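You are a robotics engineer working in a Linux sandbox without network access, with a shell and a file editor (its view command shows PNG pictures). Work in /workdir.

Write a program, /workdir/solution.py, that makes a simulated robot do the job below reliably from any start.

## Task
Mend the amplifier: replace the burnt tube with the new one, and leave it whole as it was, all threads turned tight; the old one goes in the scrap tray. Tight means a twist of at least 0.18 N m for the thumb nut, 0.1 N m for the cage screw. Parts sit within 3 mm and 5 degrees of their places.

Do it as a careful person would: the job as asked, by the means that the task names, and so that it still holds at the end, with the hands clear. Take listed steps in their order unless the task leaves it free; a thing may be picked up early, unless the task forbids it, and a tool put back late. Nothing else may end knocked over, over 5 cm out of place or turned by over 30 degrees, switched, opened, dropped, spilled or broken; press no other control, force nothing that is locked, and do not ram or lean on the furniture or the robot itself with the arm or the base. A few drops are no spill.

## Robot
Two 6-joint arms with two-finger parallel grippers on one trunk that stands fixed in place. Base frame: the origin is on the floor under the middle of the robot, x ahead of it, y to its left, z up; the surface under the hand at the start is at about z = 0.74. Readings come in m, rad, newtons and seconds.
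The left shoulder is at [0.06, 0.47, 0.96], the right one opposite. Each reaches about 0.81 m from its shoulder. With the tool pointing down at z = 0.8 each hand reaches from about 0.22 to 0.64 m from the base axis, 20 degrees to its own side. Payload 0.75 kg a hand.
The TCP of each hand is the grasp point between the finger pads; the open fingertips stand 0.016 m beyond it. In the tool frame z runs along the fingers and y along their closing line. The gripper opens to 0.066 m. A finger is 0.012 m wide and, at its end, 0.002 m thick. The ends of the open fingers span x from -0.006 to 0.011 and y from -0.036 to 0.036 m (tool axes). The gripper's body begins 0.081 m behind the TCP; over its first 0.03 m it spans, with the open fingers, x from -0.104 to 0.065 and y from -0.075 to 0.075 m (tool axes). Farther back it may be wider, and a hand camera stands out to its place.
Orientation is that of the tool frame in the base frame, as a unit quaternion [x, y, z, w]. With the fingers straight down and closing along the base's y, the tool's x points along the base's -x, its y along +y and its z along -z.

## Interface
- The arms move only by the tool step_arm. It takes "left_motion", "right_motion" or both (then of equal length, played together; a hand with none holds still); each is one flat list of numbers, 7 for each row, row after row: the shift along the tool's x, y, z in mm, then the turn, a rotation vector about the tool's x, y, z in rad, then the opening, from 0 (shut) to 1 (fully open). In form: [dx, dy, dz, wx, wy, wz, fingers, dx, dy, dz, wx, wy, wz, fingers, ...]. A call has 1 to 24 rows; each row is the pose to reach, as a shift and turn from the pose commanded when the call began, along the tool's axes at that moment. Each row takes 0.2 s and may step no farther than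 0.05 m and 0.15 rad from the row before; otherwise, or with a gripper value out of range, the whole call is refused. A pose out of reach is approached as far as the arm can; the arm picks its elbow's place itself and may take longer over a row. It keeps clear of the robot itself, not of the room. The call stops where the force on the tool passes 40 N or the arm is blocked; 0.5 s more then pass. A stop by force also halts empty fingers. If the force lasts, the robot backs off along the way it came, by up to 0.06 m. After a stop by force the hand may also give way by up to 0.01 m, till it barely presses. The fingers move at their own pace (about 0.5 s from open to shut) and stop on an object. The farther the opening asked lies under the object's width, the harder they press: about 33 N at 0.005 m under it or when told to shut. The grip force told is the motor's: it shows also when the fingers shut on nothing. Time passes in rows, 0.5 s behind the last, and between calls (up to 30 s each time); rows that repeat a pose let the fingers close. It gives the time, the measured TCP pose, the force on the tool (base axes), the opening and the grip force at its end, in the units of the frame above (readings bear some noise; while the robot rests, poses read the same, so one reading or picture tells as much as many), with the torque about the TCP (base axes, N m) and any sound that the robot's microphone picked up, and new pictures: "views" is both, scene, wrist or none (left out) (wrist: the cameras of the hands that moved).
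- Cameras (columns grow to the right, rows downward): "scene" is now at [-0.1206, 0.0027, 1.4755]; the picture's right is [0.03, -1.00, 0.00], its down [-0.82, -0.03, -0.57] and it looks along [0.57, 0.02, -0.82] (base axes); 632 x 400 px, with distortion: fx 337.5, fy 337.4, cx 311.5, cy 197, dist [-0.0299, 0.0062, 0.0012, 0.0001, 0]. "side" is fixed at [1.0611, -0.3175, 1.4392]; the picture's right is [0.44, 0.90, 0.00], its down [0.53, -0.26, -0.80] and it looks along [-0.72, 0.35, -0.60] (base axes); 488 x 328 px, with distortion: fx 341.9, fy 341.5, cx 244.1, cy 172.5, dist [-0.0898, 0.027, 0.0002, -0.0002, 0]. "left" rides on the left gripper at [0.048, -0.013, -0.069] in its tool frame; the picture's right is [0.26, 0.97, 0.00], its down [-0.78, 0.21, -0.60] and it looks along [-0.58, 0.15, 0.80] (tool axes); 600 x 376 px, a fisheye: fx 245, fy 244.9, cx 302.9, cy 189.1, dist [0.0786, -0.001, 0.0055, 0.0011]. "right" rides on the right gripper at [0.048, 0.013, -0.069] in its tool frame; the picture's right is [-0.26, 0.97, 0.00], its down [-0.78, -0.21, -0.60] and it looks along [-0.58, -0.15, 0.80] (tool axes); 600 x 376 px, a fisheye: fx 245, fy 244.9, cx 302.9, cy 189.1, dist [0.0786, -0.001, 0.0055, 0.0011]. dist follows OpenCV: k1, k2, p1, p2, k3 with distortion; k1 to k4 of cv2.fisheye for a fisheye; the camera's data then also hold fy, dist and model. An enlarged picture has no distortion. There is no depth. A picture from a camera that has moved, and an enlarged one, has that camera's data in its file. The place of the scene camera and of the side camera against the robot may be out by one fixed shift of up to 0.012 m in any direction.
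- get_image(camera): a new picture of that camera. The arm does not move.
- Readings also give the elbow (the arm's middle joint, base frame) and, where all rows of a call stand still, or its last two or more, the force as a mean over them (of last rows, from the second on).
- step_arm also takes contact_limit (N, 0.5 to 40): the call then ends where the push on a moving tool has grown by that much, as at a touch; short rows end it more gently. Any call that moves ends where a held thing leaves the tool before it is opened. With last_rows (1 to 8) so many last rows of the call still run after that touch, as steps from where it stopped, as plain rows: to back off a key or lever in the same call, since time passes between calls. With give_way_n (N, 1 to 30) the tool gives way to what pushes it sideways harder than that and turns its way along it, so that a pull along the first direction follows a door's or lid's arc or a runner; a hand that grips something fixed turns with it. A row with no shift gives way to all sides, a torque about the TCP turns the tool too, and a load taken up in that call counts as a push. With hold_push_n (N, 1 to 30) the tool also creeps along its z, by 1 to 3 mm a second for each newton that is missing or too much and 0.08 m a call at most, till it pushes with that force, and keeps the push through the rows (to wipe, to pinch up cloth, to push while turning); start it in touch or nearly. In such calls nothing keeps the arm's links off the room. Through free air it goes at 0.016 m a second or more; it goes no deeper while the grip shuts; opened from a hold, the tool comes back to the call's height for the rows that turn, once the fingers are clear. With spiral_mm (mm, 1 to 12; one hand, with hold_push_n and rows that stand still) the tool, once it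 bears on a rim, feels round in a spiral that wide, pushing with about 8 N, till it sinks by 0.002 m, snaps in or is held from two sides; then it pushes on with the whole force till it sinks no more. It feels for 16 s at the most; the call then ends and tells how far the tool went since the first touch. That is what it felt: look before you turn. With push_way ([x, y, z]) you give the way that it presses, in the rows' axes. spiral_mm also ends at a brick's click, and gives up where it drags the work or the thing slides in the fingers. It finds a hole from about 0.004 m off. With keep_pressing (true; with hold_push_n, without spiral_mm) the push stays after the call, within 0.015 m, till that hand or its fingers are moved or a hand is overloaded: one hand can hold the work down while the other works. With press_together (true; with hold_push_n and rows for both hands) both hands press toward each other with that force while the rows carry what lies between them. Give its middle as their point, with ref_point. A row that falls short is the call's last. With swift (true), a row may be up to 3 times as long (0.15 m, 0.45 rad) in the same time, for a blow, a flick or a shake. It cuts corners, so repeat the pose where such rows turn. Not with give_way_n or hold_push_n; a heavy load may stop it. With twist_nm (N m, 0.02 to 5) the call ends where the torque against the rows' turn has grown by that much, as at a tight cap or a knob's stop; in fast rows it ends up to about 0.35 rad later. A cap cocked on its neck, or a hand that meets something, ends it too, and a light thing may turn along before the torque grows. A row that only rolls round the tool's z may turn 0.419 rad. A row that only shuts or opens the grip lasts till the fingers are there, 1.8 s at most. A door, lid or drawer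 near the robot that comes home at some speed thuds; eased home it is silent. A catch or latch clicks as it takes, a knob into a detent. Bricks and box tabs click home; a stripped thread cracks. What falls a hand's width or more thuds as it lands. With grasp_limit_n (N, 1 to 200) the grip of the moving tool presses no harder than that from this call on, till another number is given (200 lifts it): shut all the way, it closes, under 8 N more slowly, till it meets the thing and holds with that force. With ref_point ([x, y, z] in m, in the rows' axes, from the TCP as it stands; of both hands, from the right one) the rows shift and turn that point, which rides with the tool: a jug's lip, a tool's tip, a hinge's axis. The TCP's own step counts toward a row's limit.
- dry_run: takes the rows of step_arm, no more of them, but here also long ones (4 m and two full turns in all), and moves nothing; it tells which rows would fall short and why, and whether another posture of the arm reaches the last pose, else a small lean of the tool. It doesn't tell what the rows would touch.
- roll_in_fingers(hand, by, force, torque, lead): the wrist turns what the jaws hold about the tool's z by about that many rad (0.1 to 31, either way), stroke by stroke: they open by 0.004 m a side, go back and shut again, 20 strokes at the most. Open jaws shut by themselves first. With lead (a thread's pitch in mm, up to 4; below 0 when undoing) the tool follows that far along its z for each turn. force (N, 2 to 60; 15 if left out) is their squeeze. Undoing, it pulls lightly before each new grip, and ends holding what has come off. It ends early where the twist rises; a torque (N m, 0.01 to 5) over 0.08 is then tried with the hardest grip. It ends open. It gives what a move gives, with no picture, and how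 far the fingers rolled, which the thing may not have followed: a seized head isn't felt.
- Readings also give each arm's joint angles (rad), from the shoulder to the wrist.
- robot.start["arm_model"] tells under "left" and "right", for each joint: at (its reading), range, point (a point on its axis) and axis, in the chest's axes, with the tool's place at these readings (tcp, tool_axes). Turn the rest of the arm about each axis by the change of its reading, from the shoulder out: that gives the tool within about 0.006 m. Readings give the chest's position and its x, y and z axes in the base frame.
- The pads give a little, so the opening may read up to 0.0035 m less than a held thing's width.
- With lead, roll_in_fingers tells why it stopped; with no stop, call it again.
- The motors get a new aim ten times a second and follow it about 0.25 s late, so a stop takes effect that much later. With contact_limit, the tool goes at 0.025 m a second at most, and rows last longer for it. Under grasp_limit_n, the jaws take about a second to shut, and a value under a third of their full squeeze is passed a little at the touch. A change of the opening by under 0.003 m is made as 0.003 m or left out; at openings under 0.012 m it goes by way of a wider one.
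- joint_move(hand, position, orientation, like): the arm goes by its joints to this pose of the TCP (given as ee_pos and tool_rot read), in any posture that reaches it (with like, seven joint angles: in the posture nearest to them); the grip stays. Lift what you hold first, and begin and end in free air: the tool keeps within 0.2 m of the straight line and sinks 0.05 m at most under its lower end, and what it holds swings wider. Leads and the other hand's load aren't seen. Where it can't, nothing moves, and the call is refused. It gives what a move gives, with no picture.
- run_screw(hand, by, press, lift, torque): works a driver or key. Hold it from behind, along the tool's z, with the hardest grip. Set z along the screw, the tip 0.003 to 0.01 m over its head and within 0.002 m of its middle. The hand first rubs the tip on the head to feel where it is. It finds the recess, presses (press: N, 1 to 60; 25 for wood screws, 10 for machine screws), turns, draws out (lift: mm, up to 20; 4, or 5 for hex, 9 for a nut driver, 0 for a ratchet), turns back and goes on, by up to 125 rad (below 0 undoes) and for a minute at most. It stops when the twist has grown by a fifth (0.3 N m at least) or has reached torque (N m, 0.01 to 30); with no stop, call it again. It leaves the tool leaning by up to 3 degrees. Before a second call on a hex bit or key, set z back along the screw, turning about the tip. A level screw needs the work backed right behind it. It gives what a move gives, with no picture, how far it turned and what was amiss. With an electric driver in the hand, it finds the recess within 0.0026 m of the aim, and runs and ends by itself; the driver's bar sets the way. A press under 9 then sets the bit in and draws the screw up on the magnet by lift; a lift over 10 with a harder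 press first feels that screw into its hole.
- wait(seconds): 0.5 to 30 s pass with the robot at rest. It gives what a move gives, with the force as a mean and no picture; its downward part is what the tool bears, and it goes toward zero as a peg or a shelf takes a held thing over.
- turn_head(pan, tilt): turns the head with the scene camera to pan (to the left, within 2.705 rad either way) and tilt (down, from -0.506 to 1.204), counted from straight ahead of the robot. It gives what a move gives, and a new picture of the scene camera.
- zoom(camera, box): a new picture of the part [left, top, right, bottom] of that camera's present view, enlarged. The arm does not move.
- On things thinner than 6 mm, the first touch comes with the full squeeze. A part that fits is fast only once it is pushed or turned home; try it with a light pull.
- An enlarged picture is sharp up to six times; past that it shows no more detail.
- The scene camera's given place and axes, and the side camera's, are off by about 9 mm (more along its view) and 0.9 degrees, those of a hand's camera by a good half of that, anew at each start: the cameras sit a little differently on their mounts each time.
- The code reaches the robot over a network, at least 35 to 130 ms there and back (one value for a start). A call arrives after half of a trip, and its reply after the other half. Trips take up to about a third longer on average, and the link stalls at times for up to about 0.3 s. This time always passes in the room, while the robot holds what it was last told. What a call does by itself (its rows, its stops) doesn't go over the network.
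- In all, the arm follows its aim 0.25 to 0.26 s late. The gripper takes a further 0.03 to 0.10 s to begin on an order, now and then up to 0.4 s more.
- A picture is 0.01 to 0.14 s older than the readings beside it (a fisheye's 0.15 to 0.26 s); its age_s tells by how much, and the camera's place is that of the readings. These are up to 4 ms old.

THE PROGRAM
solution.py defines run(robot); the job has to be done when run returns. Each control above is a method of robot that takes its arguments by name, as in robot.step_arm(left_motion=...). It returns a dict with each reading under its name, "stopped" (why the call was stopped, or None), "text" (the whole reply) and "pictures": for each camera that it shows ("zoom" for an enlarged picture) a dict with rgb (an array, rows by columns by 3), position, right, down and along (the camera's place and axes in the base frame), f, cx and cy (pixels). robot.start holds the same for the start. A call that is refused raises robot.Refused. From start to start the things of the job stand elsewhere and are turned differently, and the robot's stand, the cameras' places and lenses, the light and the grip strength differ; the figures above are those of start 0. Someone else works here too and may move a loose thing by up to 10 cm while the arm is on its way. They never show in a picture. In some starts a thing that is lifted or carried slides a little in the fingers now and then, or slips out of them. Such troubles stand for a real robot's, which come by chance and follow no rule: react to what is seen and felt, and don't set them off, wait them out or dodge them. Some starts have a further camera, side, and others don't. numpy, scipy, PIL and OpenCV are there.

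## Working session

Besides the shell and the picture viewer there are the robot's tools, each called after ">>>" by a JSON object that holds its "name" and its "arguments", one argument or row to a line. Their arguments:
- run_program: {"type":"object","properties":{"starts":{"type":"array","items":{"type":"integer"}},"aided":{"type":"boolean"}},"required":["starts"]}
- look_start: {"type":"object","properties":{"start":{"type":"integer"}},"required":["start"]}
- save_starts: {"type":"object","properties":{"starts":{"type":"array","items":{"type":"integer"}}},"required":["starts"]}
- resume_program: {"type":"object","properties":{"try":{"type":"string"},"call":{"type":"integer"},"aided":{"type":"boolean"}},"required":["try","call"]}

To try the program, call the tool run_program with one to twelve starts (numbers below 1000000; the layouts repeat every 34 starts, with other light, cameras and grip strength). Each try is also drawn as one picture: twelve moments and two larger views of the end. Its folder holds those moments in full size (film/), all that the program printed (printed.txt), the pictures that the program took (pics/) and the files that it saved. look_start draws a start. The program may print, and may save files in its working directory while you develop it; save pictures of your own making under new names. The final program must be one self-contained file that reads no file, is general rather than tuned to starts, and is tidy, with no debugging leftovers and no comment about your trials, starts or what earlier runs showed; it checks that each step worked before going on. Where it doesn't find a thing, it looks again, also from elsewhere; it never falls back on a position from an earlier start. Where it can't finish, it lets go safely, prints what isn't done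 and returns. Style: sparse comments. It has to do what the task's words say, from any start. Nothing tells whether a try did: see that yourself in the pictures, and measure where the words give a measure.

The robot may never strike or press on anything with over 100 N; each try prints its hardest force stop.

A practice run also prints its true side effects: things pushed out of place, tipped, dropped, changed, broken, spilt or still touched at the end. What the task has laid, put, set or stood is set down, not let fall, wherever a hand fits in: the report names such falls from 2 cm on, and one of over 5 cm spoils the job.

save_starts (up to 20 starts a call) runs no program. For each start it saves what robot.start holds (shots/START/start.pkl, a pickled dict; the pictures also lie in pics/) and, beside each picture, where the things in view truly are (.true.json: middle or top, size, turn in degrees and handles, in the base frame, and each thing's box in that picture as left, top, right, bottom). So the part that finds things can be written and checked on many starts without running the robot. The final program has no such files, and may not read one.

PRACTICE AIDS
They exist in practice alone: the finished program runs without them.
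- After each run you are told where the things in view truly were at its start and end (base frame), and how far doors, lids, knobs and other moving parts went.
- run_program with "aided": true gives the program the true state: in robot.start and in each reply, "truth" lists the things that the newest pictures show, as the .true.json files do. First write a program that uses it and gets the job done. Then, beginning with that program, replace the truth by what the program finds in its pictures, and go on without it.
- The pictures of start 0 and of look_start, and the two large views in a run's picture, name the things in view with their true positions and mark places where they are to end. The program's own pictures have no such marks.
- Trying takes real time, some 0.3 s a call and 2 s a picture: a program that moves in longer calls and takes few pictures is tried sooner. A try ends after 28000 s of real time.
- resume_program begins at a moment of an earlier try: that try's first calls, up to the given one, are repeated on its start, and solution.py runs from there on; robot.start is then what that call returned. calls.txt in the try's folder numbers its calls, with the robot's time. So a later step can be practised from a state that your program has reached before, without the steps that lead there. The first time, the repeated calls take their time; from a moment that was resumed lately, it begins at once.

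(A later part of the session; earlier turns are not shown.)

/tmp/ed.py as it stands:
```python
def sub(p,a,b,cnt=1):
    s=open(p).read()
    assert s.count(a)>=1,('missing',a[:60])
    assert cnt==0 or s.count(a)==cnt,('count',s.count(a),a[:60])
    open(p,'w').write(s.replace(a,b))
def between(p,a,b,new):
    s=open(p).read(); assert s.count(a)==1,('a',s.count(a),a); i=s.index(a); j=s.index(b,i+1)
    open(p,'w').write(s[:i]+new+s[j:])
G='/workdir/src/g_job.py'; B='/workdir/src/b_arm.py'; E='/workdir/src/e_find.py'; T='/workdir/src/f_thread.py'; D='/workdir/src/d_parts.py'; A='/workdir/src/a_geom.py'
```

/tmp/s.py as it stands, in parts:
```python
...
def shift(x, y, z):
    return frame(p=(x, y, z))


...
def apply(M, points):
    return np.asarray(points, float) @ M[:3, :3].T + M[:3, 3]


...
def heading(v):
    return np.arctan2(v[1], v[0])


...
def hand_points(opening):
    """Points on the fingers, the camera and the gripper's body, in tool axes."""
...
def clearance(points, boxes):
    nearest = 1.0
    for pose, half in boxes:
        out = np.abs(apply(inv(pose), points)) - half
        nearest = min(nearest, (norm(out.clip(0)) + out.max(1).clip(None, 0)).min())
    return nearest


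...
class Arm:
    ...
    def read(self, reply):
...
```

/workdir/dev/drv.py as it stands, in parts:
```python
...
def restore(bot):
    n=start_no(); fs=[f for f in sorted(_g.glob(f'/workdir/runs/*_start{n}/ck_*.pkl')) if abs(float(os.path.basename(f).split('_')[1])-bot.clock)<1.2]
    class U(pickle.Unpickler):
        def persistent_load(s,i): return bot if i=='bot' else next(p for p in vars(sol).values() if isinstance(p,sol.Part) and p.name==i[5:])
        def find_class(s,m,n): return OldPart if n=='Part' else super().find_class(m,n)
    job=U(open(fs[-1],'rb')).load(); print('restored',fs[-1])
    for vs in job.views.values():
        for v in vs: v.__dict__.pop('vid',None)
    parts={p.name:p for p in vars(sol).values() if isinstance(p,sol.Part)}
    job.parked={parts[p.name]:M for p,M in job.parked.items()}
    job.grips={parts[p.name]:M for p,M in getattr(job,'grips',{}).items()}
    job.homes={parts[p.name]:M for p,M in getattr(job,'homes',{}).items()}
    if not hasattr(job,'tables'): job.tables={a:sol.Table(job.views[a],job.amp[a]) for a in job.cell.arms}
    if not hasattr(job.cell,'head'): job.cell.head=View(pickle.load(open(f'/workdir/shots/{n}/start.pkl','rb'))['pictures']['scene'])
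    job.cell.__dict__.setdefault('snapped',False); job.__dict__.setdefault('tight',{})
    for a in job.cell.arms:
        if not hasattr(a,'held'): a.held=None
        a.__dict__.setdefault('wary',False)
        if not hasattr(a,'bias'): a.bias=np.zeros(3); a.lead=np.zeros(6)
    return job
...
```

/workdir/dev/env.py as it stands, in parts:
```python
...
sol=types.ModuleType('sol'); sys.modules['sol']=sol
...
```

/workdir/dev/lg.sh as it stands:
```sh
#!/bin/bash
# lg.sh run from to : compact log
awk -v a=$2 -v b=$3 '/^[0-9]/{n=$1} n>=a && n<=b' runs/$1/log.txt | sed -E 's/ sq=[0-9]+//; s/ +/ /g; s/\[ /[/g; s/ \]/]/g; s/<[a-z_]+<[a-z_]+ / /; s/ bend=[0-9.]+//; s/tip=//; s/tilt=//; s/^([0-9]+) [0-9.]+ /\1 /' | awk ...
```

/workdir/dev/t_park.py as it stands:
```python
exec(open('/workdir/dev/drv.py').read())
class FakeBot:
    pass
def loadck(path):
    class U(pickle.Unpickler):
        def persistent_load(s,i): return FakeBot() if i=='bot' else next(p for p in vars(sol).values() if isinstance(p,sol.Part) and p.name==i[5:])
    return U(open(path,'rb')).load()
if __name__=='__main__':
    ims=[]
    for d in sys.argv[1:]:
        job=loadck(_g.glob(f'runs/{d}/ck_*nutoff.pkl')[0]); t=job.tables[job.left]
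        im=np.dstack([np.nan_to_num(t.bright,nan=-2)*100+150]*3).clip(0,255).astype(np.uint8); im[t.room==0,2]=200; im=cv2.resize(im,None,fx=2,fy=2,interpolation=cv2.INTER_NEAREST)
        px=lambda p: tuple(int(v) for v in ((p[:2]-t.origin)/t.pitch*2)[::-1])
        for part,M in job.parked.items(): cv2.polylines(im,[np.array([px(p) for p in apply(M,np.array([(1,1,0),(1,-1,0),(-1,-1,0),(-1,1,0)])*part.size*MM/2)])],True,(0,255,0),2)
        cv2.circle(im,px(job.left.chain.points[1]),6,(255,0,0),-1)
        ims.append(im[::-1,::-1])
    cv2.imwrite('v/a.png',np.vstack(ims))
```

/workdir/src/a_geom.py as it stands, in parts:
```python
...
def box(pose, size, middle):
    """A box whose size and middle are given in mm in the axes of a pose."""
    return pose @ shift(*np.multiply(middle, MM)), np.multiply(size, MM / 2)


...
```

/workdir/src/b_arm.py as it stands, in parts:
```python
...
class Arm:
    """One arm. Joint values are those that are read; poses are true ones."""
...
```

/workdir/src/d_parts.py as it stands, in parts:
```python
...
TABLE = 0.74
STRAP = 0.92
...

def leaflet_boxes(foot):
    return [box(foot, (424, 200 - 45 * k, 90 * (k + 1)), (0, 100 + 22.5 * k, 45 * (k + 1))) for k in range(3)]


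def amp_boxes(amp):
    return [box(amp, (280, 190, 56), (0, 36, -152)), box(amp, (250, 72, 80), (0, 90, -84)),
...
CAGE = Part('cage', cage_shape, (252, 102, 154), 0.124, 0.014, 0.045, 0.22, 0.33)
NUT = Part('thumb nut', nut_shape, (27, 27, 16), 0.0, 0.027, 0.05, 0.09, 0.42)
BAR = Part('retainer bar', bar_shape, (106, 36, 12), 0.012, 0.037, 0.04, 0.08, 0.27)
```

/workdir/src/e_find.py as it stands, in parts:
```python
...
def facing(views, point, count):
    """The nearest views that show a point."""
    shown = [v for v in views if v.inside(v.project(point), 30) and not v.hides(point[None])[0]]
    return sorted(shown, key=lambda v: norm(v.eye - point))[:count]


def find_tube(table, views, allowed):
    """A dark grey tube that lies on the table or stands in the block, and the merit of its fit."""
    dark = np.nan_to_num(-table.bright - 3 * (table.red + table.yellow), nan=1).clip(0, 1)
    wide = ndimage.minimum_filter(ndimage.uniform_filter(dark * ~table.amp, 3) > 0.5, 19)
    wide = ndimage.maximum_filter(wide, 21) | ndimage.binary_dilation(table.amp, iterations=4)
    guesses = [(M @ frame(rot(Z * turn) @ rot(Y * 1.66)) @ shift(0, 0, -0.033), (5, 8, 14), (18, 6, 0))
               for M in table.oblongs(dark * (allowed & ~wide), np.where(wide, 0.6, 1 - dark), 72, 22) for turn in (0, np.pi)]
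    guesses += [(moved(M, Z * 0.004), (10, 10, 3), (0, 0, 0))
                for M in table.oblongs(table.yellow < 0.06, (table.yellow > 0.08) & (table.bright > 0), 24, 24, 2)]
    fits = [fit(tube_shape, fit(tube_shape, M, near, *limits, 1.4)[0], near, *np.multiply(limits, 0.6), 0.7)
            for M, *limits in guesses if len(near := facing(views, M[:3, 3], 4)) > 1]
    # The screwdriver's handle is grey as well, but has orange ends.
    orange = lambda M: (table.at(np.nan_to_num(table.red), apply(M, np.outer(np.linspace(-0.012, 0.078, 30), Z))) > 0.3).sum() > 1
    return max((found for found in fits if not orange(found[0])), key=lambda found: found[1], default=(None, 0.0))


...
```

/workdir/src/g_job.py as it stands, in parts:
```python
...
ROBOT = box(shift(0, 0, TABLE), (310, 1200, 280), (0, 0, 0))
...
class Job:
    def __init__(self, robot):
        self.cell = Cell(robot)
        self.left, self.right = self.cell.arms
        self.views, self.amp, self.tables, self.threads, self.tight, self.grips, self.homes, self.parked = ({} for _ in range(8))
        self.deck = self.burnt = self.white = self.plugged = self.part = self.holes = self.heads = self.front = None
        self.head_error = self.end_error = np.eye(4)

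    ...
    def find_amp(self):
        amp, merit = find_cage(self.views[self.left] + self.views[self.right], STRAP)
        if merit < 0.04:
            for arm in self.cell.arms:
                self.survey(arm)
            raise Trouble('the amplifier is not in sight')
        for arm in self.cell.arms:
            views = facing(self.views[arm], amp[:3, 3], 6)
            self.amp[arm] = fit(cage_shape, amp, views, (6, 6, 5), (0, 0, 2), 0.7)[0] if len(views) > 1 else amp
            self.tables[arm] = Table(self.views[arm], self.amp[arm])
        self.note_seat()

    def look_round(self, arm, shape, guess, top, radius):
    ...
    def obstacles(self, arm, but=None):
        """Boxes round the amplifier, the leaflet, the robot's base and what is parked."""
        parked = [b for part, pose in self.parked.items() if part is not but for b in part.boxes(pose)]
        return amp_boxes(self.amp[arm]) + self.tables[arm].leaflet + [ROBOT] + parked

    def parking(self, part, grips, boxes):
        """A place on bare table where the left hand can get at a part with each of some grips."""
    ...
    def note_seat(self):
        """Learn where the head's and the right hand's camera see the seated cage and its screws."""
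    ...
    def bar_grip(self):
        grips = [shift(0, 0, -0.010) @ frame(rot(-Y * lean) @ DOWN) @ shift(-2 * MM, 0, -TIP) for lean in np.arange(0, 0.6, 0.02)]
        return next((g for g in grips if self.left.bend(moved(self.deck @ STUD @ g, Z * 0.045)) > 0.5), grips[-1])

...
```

```bash
cd /workdir; python - <<'E'
exec(open('/tmp/ed.py').read())
sub(D,'''def leaflet_boxes(foot):
    return [box(foot, (424, 200 - 45 * k, 90 * (k + 1)), (0, 100 + 22.5 * k, 45 * (k + 1))) for k in range(3)]


''','')
sub(E,'''def find_tube(table''','''def find_leaflet(views, amp):
    """Steps of boxes round the leaflet, if there is one."""
    guess = amp @ shift(0, 0.205, TABLE - STRAP)
    near = [view for own in views for view in facing(own, guess[:3, 3], 4)]
    fits = [fit(leaflet_shape, guess @ shift(x, 0, 0), near, (55, 55, 0), (0, 0, 14), 2.0) for x in (-0.1, 0, 0.1) if near]
    foot, merit = max(fits, key=lambda found: found[1], default=(None, 0.0))
    return [box(foot, (424, 200 - 45 * k, 90 * (k + 1)), (0, 100 + 22.5 * k, 45 * (k + 1))) for k in range(3) if merit > 0.3]


def find_tube(table''')
sub(G,'self.tables[arm].leaflet + [ROBOT]','self.leaflet + [ROBOT]')
sub(G,'''        self.note_seat()
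''','''        self.leaflet = find_leaflet(self.views.values(), amp)
        self.note_seat()
''')
sub(G,'self.deck = self.burnt = self.white','self.leaflet = self.deck = self.burnt = self.white')
sub('/workdir/dev/drv.py',"    job.cell.__dict__.setdefault('snapped',False);","    if getattr(job,'leaflet',None) is None and job.amp: job.leaflet=sol.find_leaflet(job.views.values(),job.amp[job.left])\n    job.cell.__dict__.setdefault('snapped',False);")
E
cat > dev/t_park2.py <<'E'
__name__='x'
exec(open('/workdir/dev/t_park.py').read())
sol.Arm.allowed=lambda s,p: True
ims=[]
for d in sys.argv[1:]:
    job=loadck(_g.glob(f'runs/{d}/ck_*baroff.pkl')[0]); arm=job.left; t=job.tables[arm]
    job.leaflet=sol.find_leaflet(job.views.values(),job.amp[arm]); old=job.parked; job.parked={}
    im=np.dstack([np.nan_to_num(t.bright,nan=-2)*100+150]*3).clip(0,255).astype(np.uint8); im[t.room==0,2]=200; im=cv2.resize(im,None,fx=2,fy=2,interpolation=cv2.INTER_NEAREST)
    px=lambda p: tuple(int(v) for v in ((p[:2]-t.origin)/t.pitch*2)[::-1])
    rect=lambda M,h,c: cv2.polylines(im,[np.array([px(p) for p in apply(M,np.array([(1,1,0),(1,-1,0),(-1,-1,0),(-1,1,0)])*h)])],True,c,1)
    try:
        for part in (CAGE,NUT,BAR):
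            t0=time.time(); spot=job.spot_for(part,[job.grips[part]]) if hasattr(job,'spot_for') else None
            if spot is None:
                boxes=job.obstacles(arm)
                if part is NUT: boxes+=BAR.boxes(job.parking(BAR,[job.bar_grip()],boxes))
                spot=job.parking(part,[job.grips[part]],boxes)
            room=clearance(apply(spot@job.grips[part],hand_points(part.grip+0.012)),job.obstacles(arm))
            job.parked[part]=spot; print(d,part.name,(spot[:2,3]*1000).round(),round(np.degrees(heading(spot[:,0]))),'room',round(room*1000),f'{time.time()-t0:.1f}s')
            rect((spot@job.grips[part]@shift(-0.0195,0,-0.081)),np.array([0.0845,0.075,0]),(255,0,0))
    except Trouble as e: print(d,e)
    for M,h in job.obstacles(arm): rect(M,h,(0,160,0))
    ims.append(im[::-1,::-1][:,:620])
while len(ims)%2: ims.append(ims[0]*0)
cv2.imwrite('v/a.png',np.vstack([np.hstack(ims[i:i+2]) for i in range(0,len(ims),2)]))
E
rm -f v/a.png; python dev/t_park2.py 080_start405 080_start344 080_start367 080_start351
```

```text
Traceback (most recent call last):
  File "/workdir/dev/t_park2.py", line 7, in <module>
    job.leaflet=sol.find_leaflet(job.views.values(),job.amp[arm]); old=job.parked; job.parked={}
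                ~~~~~~~~~~~~~~~~^^^^^^^^^^^^^^^^^^^^^^^^^^^^^^^^^
  File "/workdir/src/e_find.py", line 177, in find_leaflet
    fits = [fit(leaflet_shape, guess @ shift(x, 0, 0), near, (55, 55, 0), (0, 0, 14), 2.0) for x in (-0.1, 0, 0.1) if near]
            ~~~^^^^^^^^^^^^^^^^^^^^^^^^^^^^^^^^^^^^^^^^^^^^^^^^^^^^^^^^^^^^^^^^^^^^^^^^^^^
  File "<string>", line 28, in fit_logged
  File "<string>", line 22, in note
NameError: name 'LOG' is not defined
```

View /workdir/v/a.png

```text
The path /workdir/v/a.png does not exist. Please provide a valid path.
```

```bash
cd /workdir; sed -i 's/^sol.Arm.allowed=lambda s,p: True/sol.Arm.allowed=lambda s,p: True; sol.fit=_fit; sol.note=lambda *a: None/' dev/t_park2.py; rm -f v/a.png; python dev/t_park2.py 080_start405 080_start344 080_start367 080_start351
```

```text
080_start405 cage [340. 600.] 45 room 58 0.0s
080_start405 thumb nut [280. -60.] 45 room 26 4.2s
080_start405 retainer bar [265.  30.] -23 room 21 0.6s
080_start344 cage [370. 555.] 45 room 90 0.1s
080_start344 thumb nut [250. 645.] 45 room 23 3.2s
080_start344 retainer bar [265. -15.] -67 room 16 0.7s
080_start367 cage [460. 420.] -1 room 183 0.2s
080_start367 thumb nut [250. 285.] -91 room 18 2.4s
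080_start367 retainer bar [400. 270.] -1 room 20 1.0s
080_start351 cage [415. 330.] 0 room 138 0.1s
080_start351 thumb nut [355. 180.] 0 room 25 2.5s
080_start351 retainer bar [250. 120.] -90 room 19 1.0s
```

View /workdir/v/a.png

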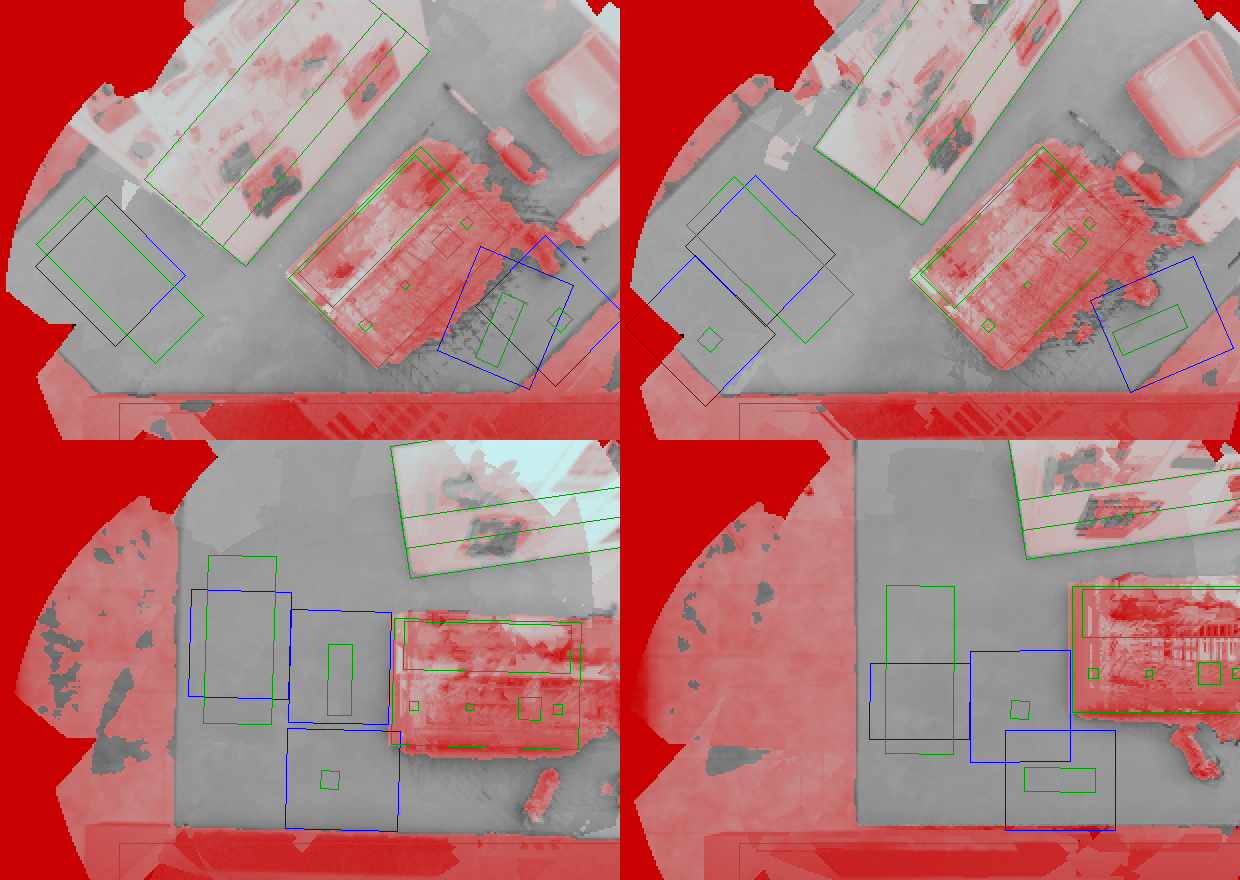

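```bash
cd /workdir; grep -n "^# key\|^# misses\|^# room\|tube_key\|snap" runs/080_start358/log.txt | cut -c1-330; echo; for d in runs/080_*; do echo $d $(grep "^# key" $d/log.txt | cut -c1-60); done; echo; grep -n "limit\|TROUBLE" runs/080_start355/log.txt | cut -c1-260
```

```text
766:# misses [[0.9, -2.9, -5.7], [3.2, 1.9, -4.6], [4.5, 4.8, -4.4], [2.1, 21.0, -4.4], [-0.9, 27.1, -4.6], [-1.5, 10.4, -4.8]] [ 2.9352 -0.6245  1.3664] [-0.1795  0.8009  0.5961] 76 [0.378  0.7115 0.6773 0.6281 0.6195 0.6305 0.1479 0.0115]
767:# room 0.013937104905070585 0.9126047232626625 [ 0.     -0.0002  0.0187]
785:467 893.4 l lower<insert<plug_tube n=4 tip=[359.6  18.9 864.9] tilt=[-1.  -0.6] q6=2.749 bend=0.83 w=24.3 sq=33 F=[ 5.3 -9.3 16.9] heard: snap
790:# fit163 tube_key_shape v=1 at [372.5  19.5 814.9] moved [ 2.6 -0.2 -0. ] [-0.  -0.  -0.5] merit 0.79
791:# key -0.512493327256777 0.7862961565481683
911:545 1030.9 l set_grip<take<turn n=1 tip=[357.9 -20.2 886.3] tilt=[ 1.3 -3.3] q6=-0.668 bend=0.61 w=34.8 sq=0 F=[  9.3 -14.9   5.4] heard: snap

runs/080_start344 # key 1.2304703314957532 0.79819970980749
runs/080_start351 # key -0.13431353688716266 0.8013352156144542
runs/080_start352 # key -2.308716635811713 0.7831863583996892
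runs/080_start355 # key -1.2422360668840227 0.7619843240827322
runs/080_start358 # key -0.512493327256777 0.7862961565481683
runs/080_start360 # key -0.3349351636943695 0.7989619863219559
runs/080_start364 # key 1.5806097088059232 0.780747806209358
runs/080_start367 # key -4.441351704901787 0.7844315879046917 # key -1.4421186618216064 0.8030179436244662
runs/080_start373
runs/080_start405 # key -2.167211275570301 0.7659813943616358

404:271 535.6 l set_grip<let_go<park n=1 tip=[300.8 315.  740.6] tilt=[-1.5  0.5] q6=-0.995 bend=2.13 w=41.8 sq=0 F=[-6.7  0.5 10.4] stops so far: 1, the hardest at 66 N | stopped in row 1 (left hand): the force on the tool passed its limit at 66 N (the readin
```

```bash
cd /workdir; dev/lg.sh 080_start358 470 560 | grep -v "^# fit" | cut -c1-150 | awk 'NR<32 || NR>62'; cat src/f_thread.py
```

```text
470 l go n=5 [359.6 17.3 920.1] [-0.5 -1.4] q6=2.753 w=38.4 F=[0.4 -0.6 -7.3] 
471 zoom zoom 
# key -0.512493327256777 0.7862961565481683
472 wait 
# ===== baron
473 l set_grip n=1 [359.9 17.5 922.7] [-0.5 -1.5] q6=2.752 w=66.0 F=[-1. 2. -8.5] 
474 l go n=14 [341.3 178.1 929.7] [0. 0.] q6=2.100 w=66.0 F=[-0.2 -1.5 6.3] 
475 get_image look 
476 l roll n=7 [341.1 179.4 927.2] [-0.1 0.3] q6=0.010 w=66.0 F=[-0.9 1.6 1.1] 
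477 get_image look 
478 l roll n=7 [340.5 180.3 926.1] [-0.4 0.4] q6=-2.095 w=66.0 F=[2. -3.4 4.9] 
479 get_image look 
480 dry_run allowed every row is in reach
481 l set_grip n=1 [340.3 180.5 925.8] [-0.4 0.4] q6=-2.095 w=53.1 F=[-2.5 1.2 0.5] 
482 l go n=24 [340.9 179.7 978.3] [2.2 2.] q6=0.328 w=53.1 F=[10.2 -9.7 0.] 
483 l go n=11 [341. 179.7 775.1] [3.2 2.] q6=0.848 w=53.1 F=[1.3 -1.6 5.7] 
484 l place n=6 [340.7 179.5 761.4] [3.7 1.1] q6=0.846 w=53.1 F=[0.7 -2.2 5.3]  miss [0.9 0.7 -0.6] bias [0.5 0.3 -0.3]
485 l lower n=5 [342.4 179.1 741.7] [4.8 -0.] q6=0.866 w=52.8 F=[1.9 -2.5 8.6] 
486 l place n=7 [342.2 178.1 744.9] [4.9 -0.3] q6=0.859 w=53.1 F=[1.3 -2.9 5.8]  miss [-0.7 2.1 -2.2] bias [0.2 2.2 -2.2]
487 l place n=6 [341.3 181.3 741.6] [4.7 0.] q6=0.857 w=53.1 F=[1.1 -2.8 6.6]  miss [0.3 -1.2 1.1] bias [0.3 1.5 -1.6]
488 l place n=7 [341.5 181.4 742.4] [5.1 -0.2] q6=0.862 w=53.1 F=[1.9 -2.5 6.3]  miss [0.1 -1.3 0.4] bias [0.3 0.7 -1.4]
489 l place n=7 [343.6 179.2 742.6] [5. -0.2] q6=0.860 w=53.1 F=[1.8 -2.9 5.9]  miss [-2.1 1. 0.1] bias [-1.6 1.2 -1.4]
490 l place n=7 [340.6 180. 741.9] [5. -0.1] q6=0.869 w=53.1 F=[1.9 -2.4 6.]  miss [1. 0.1 0.8] bias [-1. 1.3 -0.9]
491 l set_grip n=1 [340.6 180.1 741.7] [5. -0.1] q6=0.868 w=36.9 F=[-4.6 5.1 8.1] 
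492 l go n=24 [359.3 -17. 948.2] [0.3 -5.8] q6=-0.612 w=36.9 F=[10.7 -16.2 4.5] 
493 l go n=2 [358.6 -15.8 920.8] [-0. -5.1] q6=-0.616 w=36.9 F=[15.1 -22.5 4.3] 
494 zoom zoom 
495 l place n=6 [357.7 -13.2 894.6] [-0.3 -4.7] q6=-0.624 w=36.9 F=[0.7 -3. 1.8]  miss [1. -2.7 4.8] bias [0.6 -2.4 4.4]
496 l place n=7 [359.8 -19.5 904.9] [-0. -5.2] q6=-0.618 w=36.9 F=[-12.1 18.4 -2.8]  miss [-1.1 3.5 -5.5] bias [-0.1 0.8 -0.6]
497 l place n=7 [358.7 -17. 897.6] [-0.3 -5.] q6=-0.622 w=36.9 F=[5. -8.9 4.2]  miss [0. 1.1 1.8] bias [-0.1 1.4 0.9]
528 zoom zoom 
529 l place n=6 [358.5 -19.7 901.3] [1.1 -1.9] q6=0.011 w=25.5 F=[1.9 -6.1 3.7]  miss [1.5 1. 4.5] bias [1.1 0.5 4.1]
530 l place n=7 [361.8 -19.1 910.] [1.3 -2.5] q6=0.007 w=25.5 F=[4. -6.8 5.7]  miss [-1.8 0.3 -4.2] bias [-0.4 0.7 0.3]
531 l place n=7 [360.1 -16.8 900.7] [1.1 -2.1] q6=0.009 w=25.5 F=[5.1 -8.9 3.4]  miss [-0.1 -2. 5.1] bias [-0.4 -1.1 4.9]
532 l place n=7 [358.6 -20.2 912.4] [1.4 -2.2] q6=0.014 w=25.5 F=[-9.5 16.1 -1.7]  miss [1.4 1.4 -6.5] bias [0.5 -0. -1.]
533 l place n=7 [357.9 -19.3 898.7] [1.4 -2.] q6=0.013 w=25.5 F=[8.4 -14.4 4.1]  miss [2.1 0.6 7.1] bias [2.4 0.2 5.4]
534 l place n=7 [360.7 -19.1 912.8] [1.7 -2.6] q6=0.010 w=25.5 F=[4.2 -7.9 5.4]  miss [-0.7 0.4 -6.9] bias [2.1 0.4 -0.8]
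535 l place n=6 [360.5 -19.3 908.6] [1.7 -2.5] q6=0.011 w=25.5 F=[0.4 -2.8 4.5]  miss [-0.4 0.5 -2.7] bias [1.9 0.6 -3.3]
536 l lower n=8 [360.7 -18.8 891.9] [1.5 -2.6] q6=0.010 w=25.2 F=[2.3 -5.9 11.5] 
537 l lower n=2 [360.8 -18.9 891.8] [1.5 -2.6] q6=0.010 w=25.2 F=[7. -13.1 16.5] 
538 l set_grip n=1 [360.8 -18.6 891.9] [1.6 -2.5] q6=0.010 w=35.4 F=[4.5 -6.5 1.5] 
539 wait 
# ===== nuttight
540 l set_grip n=1 [360.8 -18.6 891.8] [1.6 -2.5] q6=0.010 w=35.4 F=[3. -4.9 0.8] 
541 l place n=14 [361. -15.6 890.8] [1.5 -2.7] q6=2.891 w=35.4 F=[4.7 -6.8 5.4]  miss [-2.3 -0.4 1.3] bias [-0.1 0.4 -2.4]
542 l place n=7 [358.3 -15.6 886.9] [1.4 -2.5] q6=2.899 w=35.4 F=[-3.8 5.5 0.7]  miss [0.4 -0.4 5.2] bias [0. 0.3 2.2]
543 l set_grip n=1 [357.8 -14.2 887.7] [1.1 -2.1] q6=2.898 w=25.8 F=[-15. 25. -0.7] 
544 l roll n=15 [359. -19.2 886.] [1.3 -3.2] q6=-0.696 w=24.9 F=[8.4 -11.2 6.9] heard: pop, pop | stopped in row 11 (left hand): the torque grew by th
545 l set_grip n=1 [357.9 -20.2 886.3] [1.3 -3.3] q6=-0.668 w=34.8 F=[9.3 -14.9 5.4] heard: snap
546 l go n=2 [360.1 -22. 907.2] [2. -4.5] q6=-0.623 w=34.8 F=[-0.4 -0.3 -8.3] 
547 joint_move anchor 
548 l place n=14 [358.4 -15.6 898.1] [1.8 -2.6] q6=2.895 w=34.8 F=[2.5 -3.3 5.9]  miss [0.3 -0.4 -6.2] bias [0.2 0.1 -3.3]
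549 l place n=7 [359.1 -16. 889.2] [1.8 -2.7] q6=2.900 w=34.8 F=[2.2 -4.6 6.6]  miss [-0.4 0. 2.7] bias [0. 0.1 -0.9]
550 l set_grip n=1 [358.7 -16.1 888.9] [1.6 -2.7] q6=2.900 w=25.5 F=[-8. 13. 1.6] 
551 l roll n=15 [358.7 -16.7 886.6] [1.3 -2.7] q6=-2.885 w=25.2 F=[-3.7 6.5 0.4] 
552 l set_grip n=1 [358.4 -16. 885.8] [1.2 -2.5] q6=-2.901 w=35.1 F=[4.6 -9.4 4.1] 
553 l place n=21 [357.3 -16.1 893.] [1.7 -2.7] q6=2.900 w=35.1 F=[-1.2 0.6 3.8]  miss [1.4 0.1 -1.3] bias [1. 0.2 -1.8]
554 l place n=7 [359.8 -14.4 890.8] [1.6 -2.7] q6=2.896 w=35.1 F=[-8.9 13.5 -0.4]  miss [-1.1 -1.6 0.8] bias [0.4 -1. -1.3]
555 l place n=7 [360. -17.8 892.9] [1.8 -2.8] q6=2.901 w=35.1 F=[2. -4. 6.4]  miss [-1.3 1.9 -1.3] bias [-0.4 0.6 -2.2]
556 l place n=7 [358.2 -16.1 889.9] [1.7 -2.5] q6=2.901 w=35.1 F=[3.2 -6.5 5.6]  miss [0.5 0.1 1.7] bias [-0.2 0.6 -0.8]
557 l set_grip n=1 [358.7 -15.8 889.6] [1.7 -2.4] q6=2.901 w=25.2 F=[-0.5 1.7 4.1] 
558 l roll n=15 [358.6 -16.6 887.5] [1.4 -2.7] q6=-2.883 w=25.2 F=[7.8 -13. 5.7] 
559 l set_grip n=1 [358.1 -15.6 886.] [1.3 -2.5] q6=-2.897 w=35.1 F=[10.5 -16.8 8.4] 
560 l place n=21 [358.2 -14.6 891.6] [1.3 -2.6] q6=2.898 w=35.1 F=[4. -6.9 5.4]  miss [0.5 -1.3 -0.2] bias [-0. -0.3 -0.9]


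# ---------------------------------------------------------------- threads

TURNS = 6
PITCH = 1 * MM
STROKE = 2.9


class Thread:
    """A screw or nut that one hand turns with its fingers; the seat is the middle of its underside when tight."""

    def __init__(self, arm, seat, width, height, rise=0.0):
        self.arm, self.seat, self.width, self.height, self.rise = arm, seat.copy(), width, height, rise
        self.opening = width + 0.008
        # A tall part bears more lean, which keeps the arm away from full stretch.
        self.upright = arm.leaned(frame(DOWN, seat + Z * 0.004 + TIPS), 0.28 + 20 * height)[:3, :3]
        self.slope = norm(self.upright[:2, 2])

    def pose(self, roll, tips):
        """The hand about the part, with its fingertips at a height over the seat."""
        pivot = min(self.rise + self.height / 2, tips + 8 * MM)
        axis = frame(self.upright, self.seat + Z * pivot) @ shift(0, 0, pivot - tips - TIP)
        return self.arm.rolled(axis, roll) @ shift(-0.8 * MM, 0, 0)

    def lowest(self, pose):
        corners = [(x, s * (self.opening / 2 + 0.002), TIP) for x in finger_section(TIP, 0)[:2] for s in (1, -1)]
        return apply(pose, corners)[:, 2].min()

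    def level_roll(self, wanted):
        """A roll near the wanted one; a leaning hand grips with both fingers at one height."""
        if self.slope < 0.06:
            return wanted
        rolls = np.arange(-STROKE, STROKE + 0.05, 0.1)
        return min(rolls, key=lambda r: abs(self.pose(r, 0)[2, 1]) + 0.03 * abs(r - wanted))

    def feel_seat(self):
        arm, pose = self.arm, self.pose(self.level_roll(self.arm.q[5]), 0)
        arm.set_grip(self.opening)
        arm.hover(pose, 8 * MM + self.rise)
        if arm.lower(pose, 7 * MM) < -4.5 * MM:
            raise Trouble('nothing is under the fingers')
        self.seat[2] = self.lowest(arm.pose)

    def stand_up(self, roll):
        """Close the fingers bit by bit round a screw that leans in its hole, which tips it in."""
        arm = self.arm
        pose = self.pose(roll, 0.0025 + 0.015 * abs(self.pose(roll, 0)[2, 1])) @ shift(-1.5 * MM, 0, 0)
        arm.set_grip(0.036)
        arm.hover(pose, 0.012, within=1.5 * MM)
        arm.lower(pose)
        for width in np.linspace(0.028, self.width + 0.002, 5):
            arm.set_grip(width)
        arm.let_go(0.036, 0.016)

    def take(self, roll, clear=0.0):
        """Let go, turn the open hand to a roll and grip again, so far clear of the seat."""
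        arm, roll = self.arm, self.level_roll(roll)
        spare = 0.3 * (self.rise + self.height - 4 * MM)
        low = max(clear + 0.3 * MM + spare, self.slope * (0.003 + spare))
        for attempt in range(16):
            if arm.grip == 0:
                arm.set_grip(self.opening)
            miss = arm.place(self.pose(roll, low))
            slack = attempt * 0.06 * MM
            if clear and self.lowest(arm.pose) - self.seat[2] < 0.2 * MM and miss[2] > 0.5 * MM:
                arm.bias[2] += 0.4 * MM
            if norm(miss[:2]) < 1.3 * MM + slack and -0.8 * MM - spare - slack < miss[2] < (0.6 * MM + spare + slack if clear else 1):
                arm.set_grip(0)
                if arm.holds(self.width):
                    return
        raise Trouble('the fingers do not get hold of a threaded part')

    def turn(self, way, most=2 * STROKE, **options):
        """One stroke, tightening if way is 1; tells the turns made."""
        arm, spin = self.arm, way * self.arm.chain.spin
        self.take(-spin * STROKE, PITCH * (way > 0))
        begin = arm.q[5]
        # A leaning grip wobbles, and the head creeps out of the fingers the farther it is turned.
        room = self.rise - PITCH * (way > 0) + self.height - 1.2 * MM - self.slope * (self.width + MM)
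        angle = np.clip(room / (0.22 * self.width * self.slope + 1e-9), 1.3, min(STROKE - spin * begin, most))
        arm.roll(begin + spin * angle, **options)
        turns = max(0, abs(arm.q[5] - begin) - (0 if arm.holds(self.width) else 0.6)) / (2 * np.pi)
        self.rise = float(np.clip(self.rise - way * turns * PITCH, 0, TURNS * PITCH))
        return turns

    def undo(self, turns):
        for _ in range(30):
            turns -= self.turn(-1, 2 * np.pi * turns)
            if turns < 0.05:
                return
        raise Trouble('a thread does not come undone')

    def twist(self, angle, step, **options):
        """A short tightening turn with the deepest grip; tells whether it was stopped."""
        arm, spin = self.arm, self.arm.chain.spin
        self.take(float(np.clip(arm.q[5], -1.2, 1.2)))
        arm.roll(arm.aim[5] + spin * angle, step, **options)
        return 'torque' in arm.cell.cut

    def do_up(self, torque):
        """Turn the part down till it resists with a torque, then as tight as the fingers can."""
        turns = 0.0
        # The wrist's torque cannot be told in a far leaning hand, so there the turns are counted.
        while self.slope < 0.12 or turns < TURNS + 2:
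            if turns > 2.5 * TURNS:
                raise Trouble('a thread does not come tight')
            turns += max(0.1, self.turn(1, twist_nm=0.085))
            if self.arm.cell.cut and self.rise < 1.5 * MM:
                self.rise = 0.0
                self.twist(1.0, 0.2)
                if self.twist(0.6, 0.08, twist_nm=torque):
                    break
        for _ in range(3):
            self.twist(0.7, 0.2)
```

```bash
cd /workdir; grep -H "heard" runs/0[5-8]*/log.txt | grep -v "pull_tube\|plug_tube" | sed -E 's/runs.//; s/.log.txt//; s/ bend.*heard/ heard/' | cut -c1-170 | head -40; dev/lg.sh 080_start355 263 274 | cut -c1-160
```

```text
059_start113:222 464.7 l roll<turn<undo n=12 tip=[408.6 -17.2 885.9] tilt=[ 2.9 -4.6] q6=1.939 heard: pop, pop
059_start147:207 422.3 l roll<turn<undo n=12 tip=[410.8 -14.4 885.5] tilt=[ 3.  -4.2] q6=1.962 heard: pop
065_start181:166 326.7 l roll<turn<undo n=15 tip=[409.8 -15.8 887.6] tilt=[ 5.8 -8.1] q6=2.888 heard: pop
065_start219:218 425.5 l go<travel<park n=21 tip=[425.2 292.9 948.5] tilt=[-0.2 -0.2] q6=-0.890 heard: thud | stopped in row 10 (left hand): the held thing left the tool;
065_start263:624 1081.7 l go<park<empty_hands n=10 tip=[449.2 351.4 994.5] tilt=[  1.5 -23.1] q6=-1.645 heard: thud | stops so far: 2, the hardest at 40 N
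065_start263:626 1084.8 l go<travel<park n=18 tip=[464.1 416.2 997.8] tilt=[  9.5 -12.8] q6=-0.932 heard: thud | stops so far: 2, the hardest at 40 N | stopped in row 7 (
078_start320:347 609.4 l go<cage_on<attempt n=24 tip=[ 447.2  111.9 1078.3] tilt=[  1.1 -34.9] q6=-1.210 heard: thud, thud, thud, thud | stopped in row 24 (left hand): th
078_start320:348 610.2 r go<travel<rest n=1 tip=[ 300.  -380.3 1043.5] tilt=[ 0.1 -0.2] q6=-0.148 heard: thud
080_start351:474 915.6 l set_grip<take<twist n=1 tip=[411.7 -12.  888.1] tilt=[ 5.2 -7.7] q6=-0.682 heard: pop
080_start351:475 917.8 l place<take<twist n=8 tip=[411.1 -15.8 892. ] tilt=[ 5.7 -8.1] q6=-0.006 heard: snap
080_start358:544 1029.7 l roll<turn<do_up n=15 tip=[359.  -19.2 886. ] tilt=[ 1.3 -3.2] q6=-0.696 heard: pop, pop | stopped in row 11 (left hand): the torque grew by the 
080_start358:545 1030.9 l set_grip<take<turn n=1 tip=[357.9 -20.2 886.3] tilt=[ 1.3 -3.3] q6=-0.668 heard: snap

263 zoom zoom 
# fit39 nut_shape v=1 at [456.1 136.2 892.3] moved [0.6 0.2 0.7] [0. -0. -0.] merit 0.79
264 l go n=6 [456.7 135.6 901.3] [-0.3 0.] q6=-0.000 w=25.5 F=[1.1 -0.7 -8.8] 
265 l go n=5 [456.3 136.5 930.3] [-0.3 -0.2] q6=-0.007 w=25.5 F=[7. -4.5 -6.] 
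266 dry_run allowed<suits<<genexpr> every row is in reach
267 dry_run allowed<suits<<genexpr> every row is in reach
268 l go n=22 [309.9 313.6 773.2] [-0.5 -0.] q6=-0.997 w=25.5 F=[4. -2. 6.9] 
269 l place n=6 [308.6 313.7 757.6] [-0.4 -0.3] q6=-1.001 w=25.5 F=[3.1 -3.1 6.3]  miss [1.6 0.5 -0.7] bias [1.3 0.2 -0.3]
270 l lower n=9 [308.9 314.8 740.] [-0.3 -0.2] q6=-1.001 w=25.5 F=[-7.9 3.3 34.2] 
271 l set_grip n=1 [300.8 315. 740.6] [-1.5 0.5] q6=-0.995 w=41.8 F=[-6.7 0.5 10.4] stops so far: 1, the hardest at 66 N | stopped in row 1 (left hand): the for
272 l go n=4 [304.8 314.9 782.3] [-3.2 1.7] q6=-0.993 w=42.9 F=[-2.4 2.2 -10.6] stops so far: 1, the hardest at 66 N
273 wait stops so far: 1, the hardest at 66 N
# ===== baroff
274 l set_grip n=1 [305.8 314.5 783.9] [-3.3 1.7] q6=-0.993 w=48.8 F=[-3.2 2. -9.4] stops so far: 1, the hardest at 66 N
```

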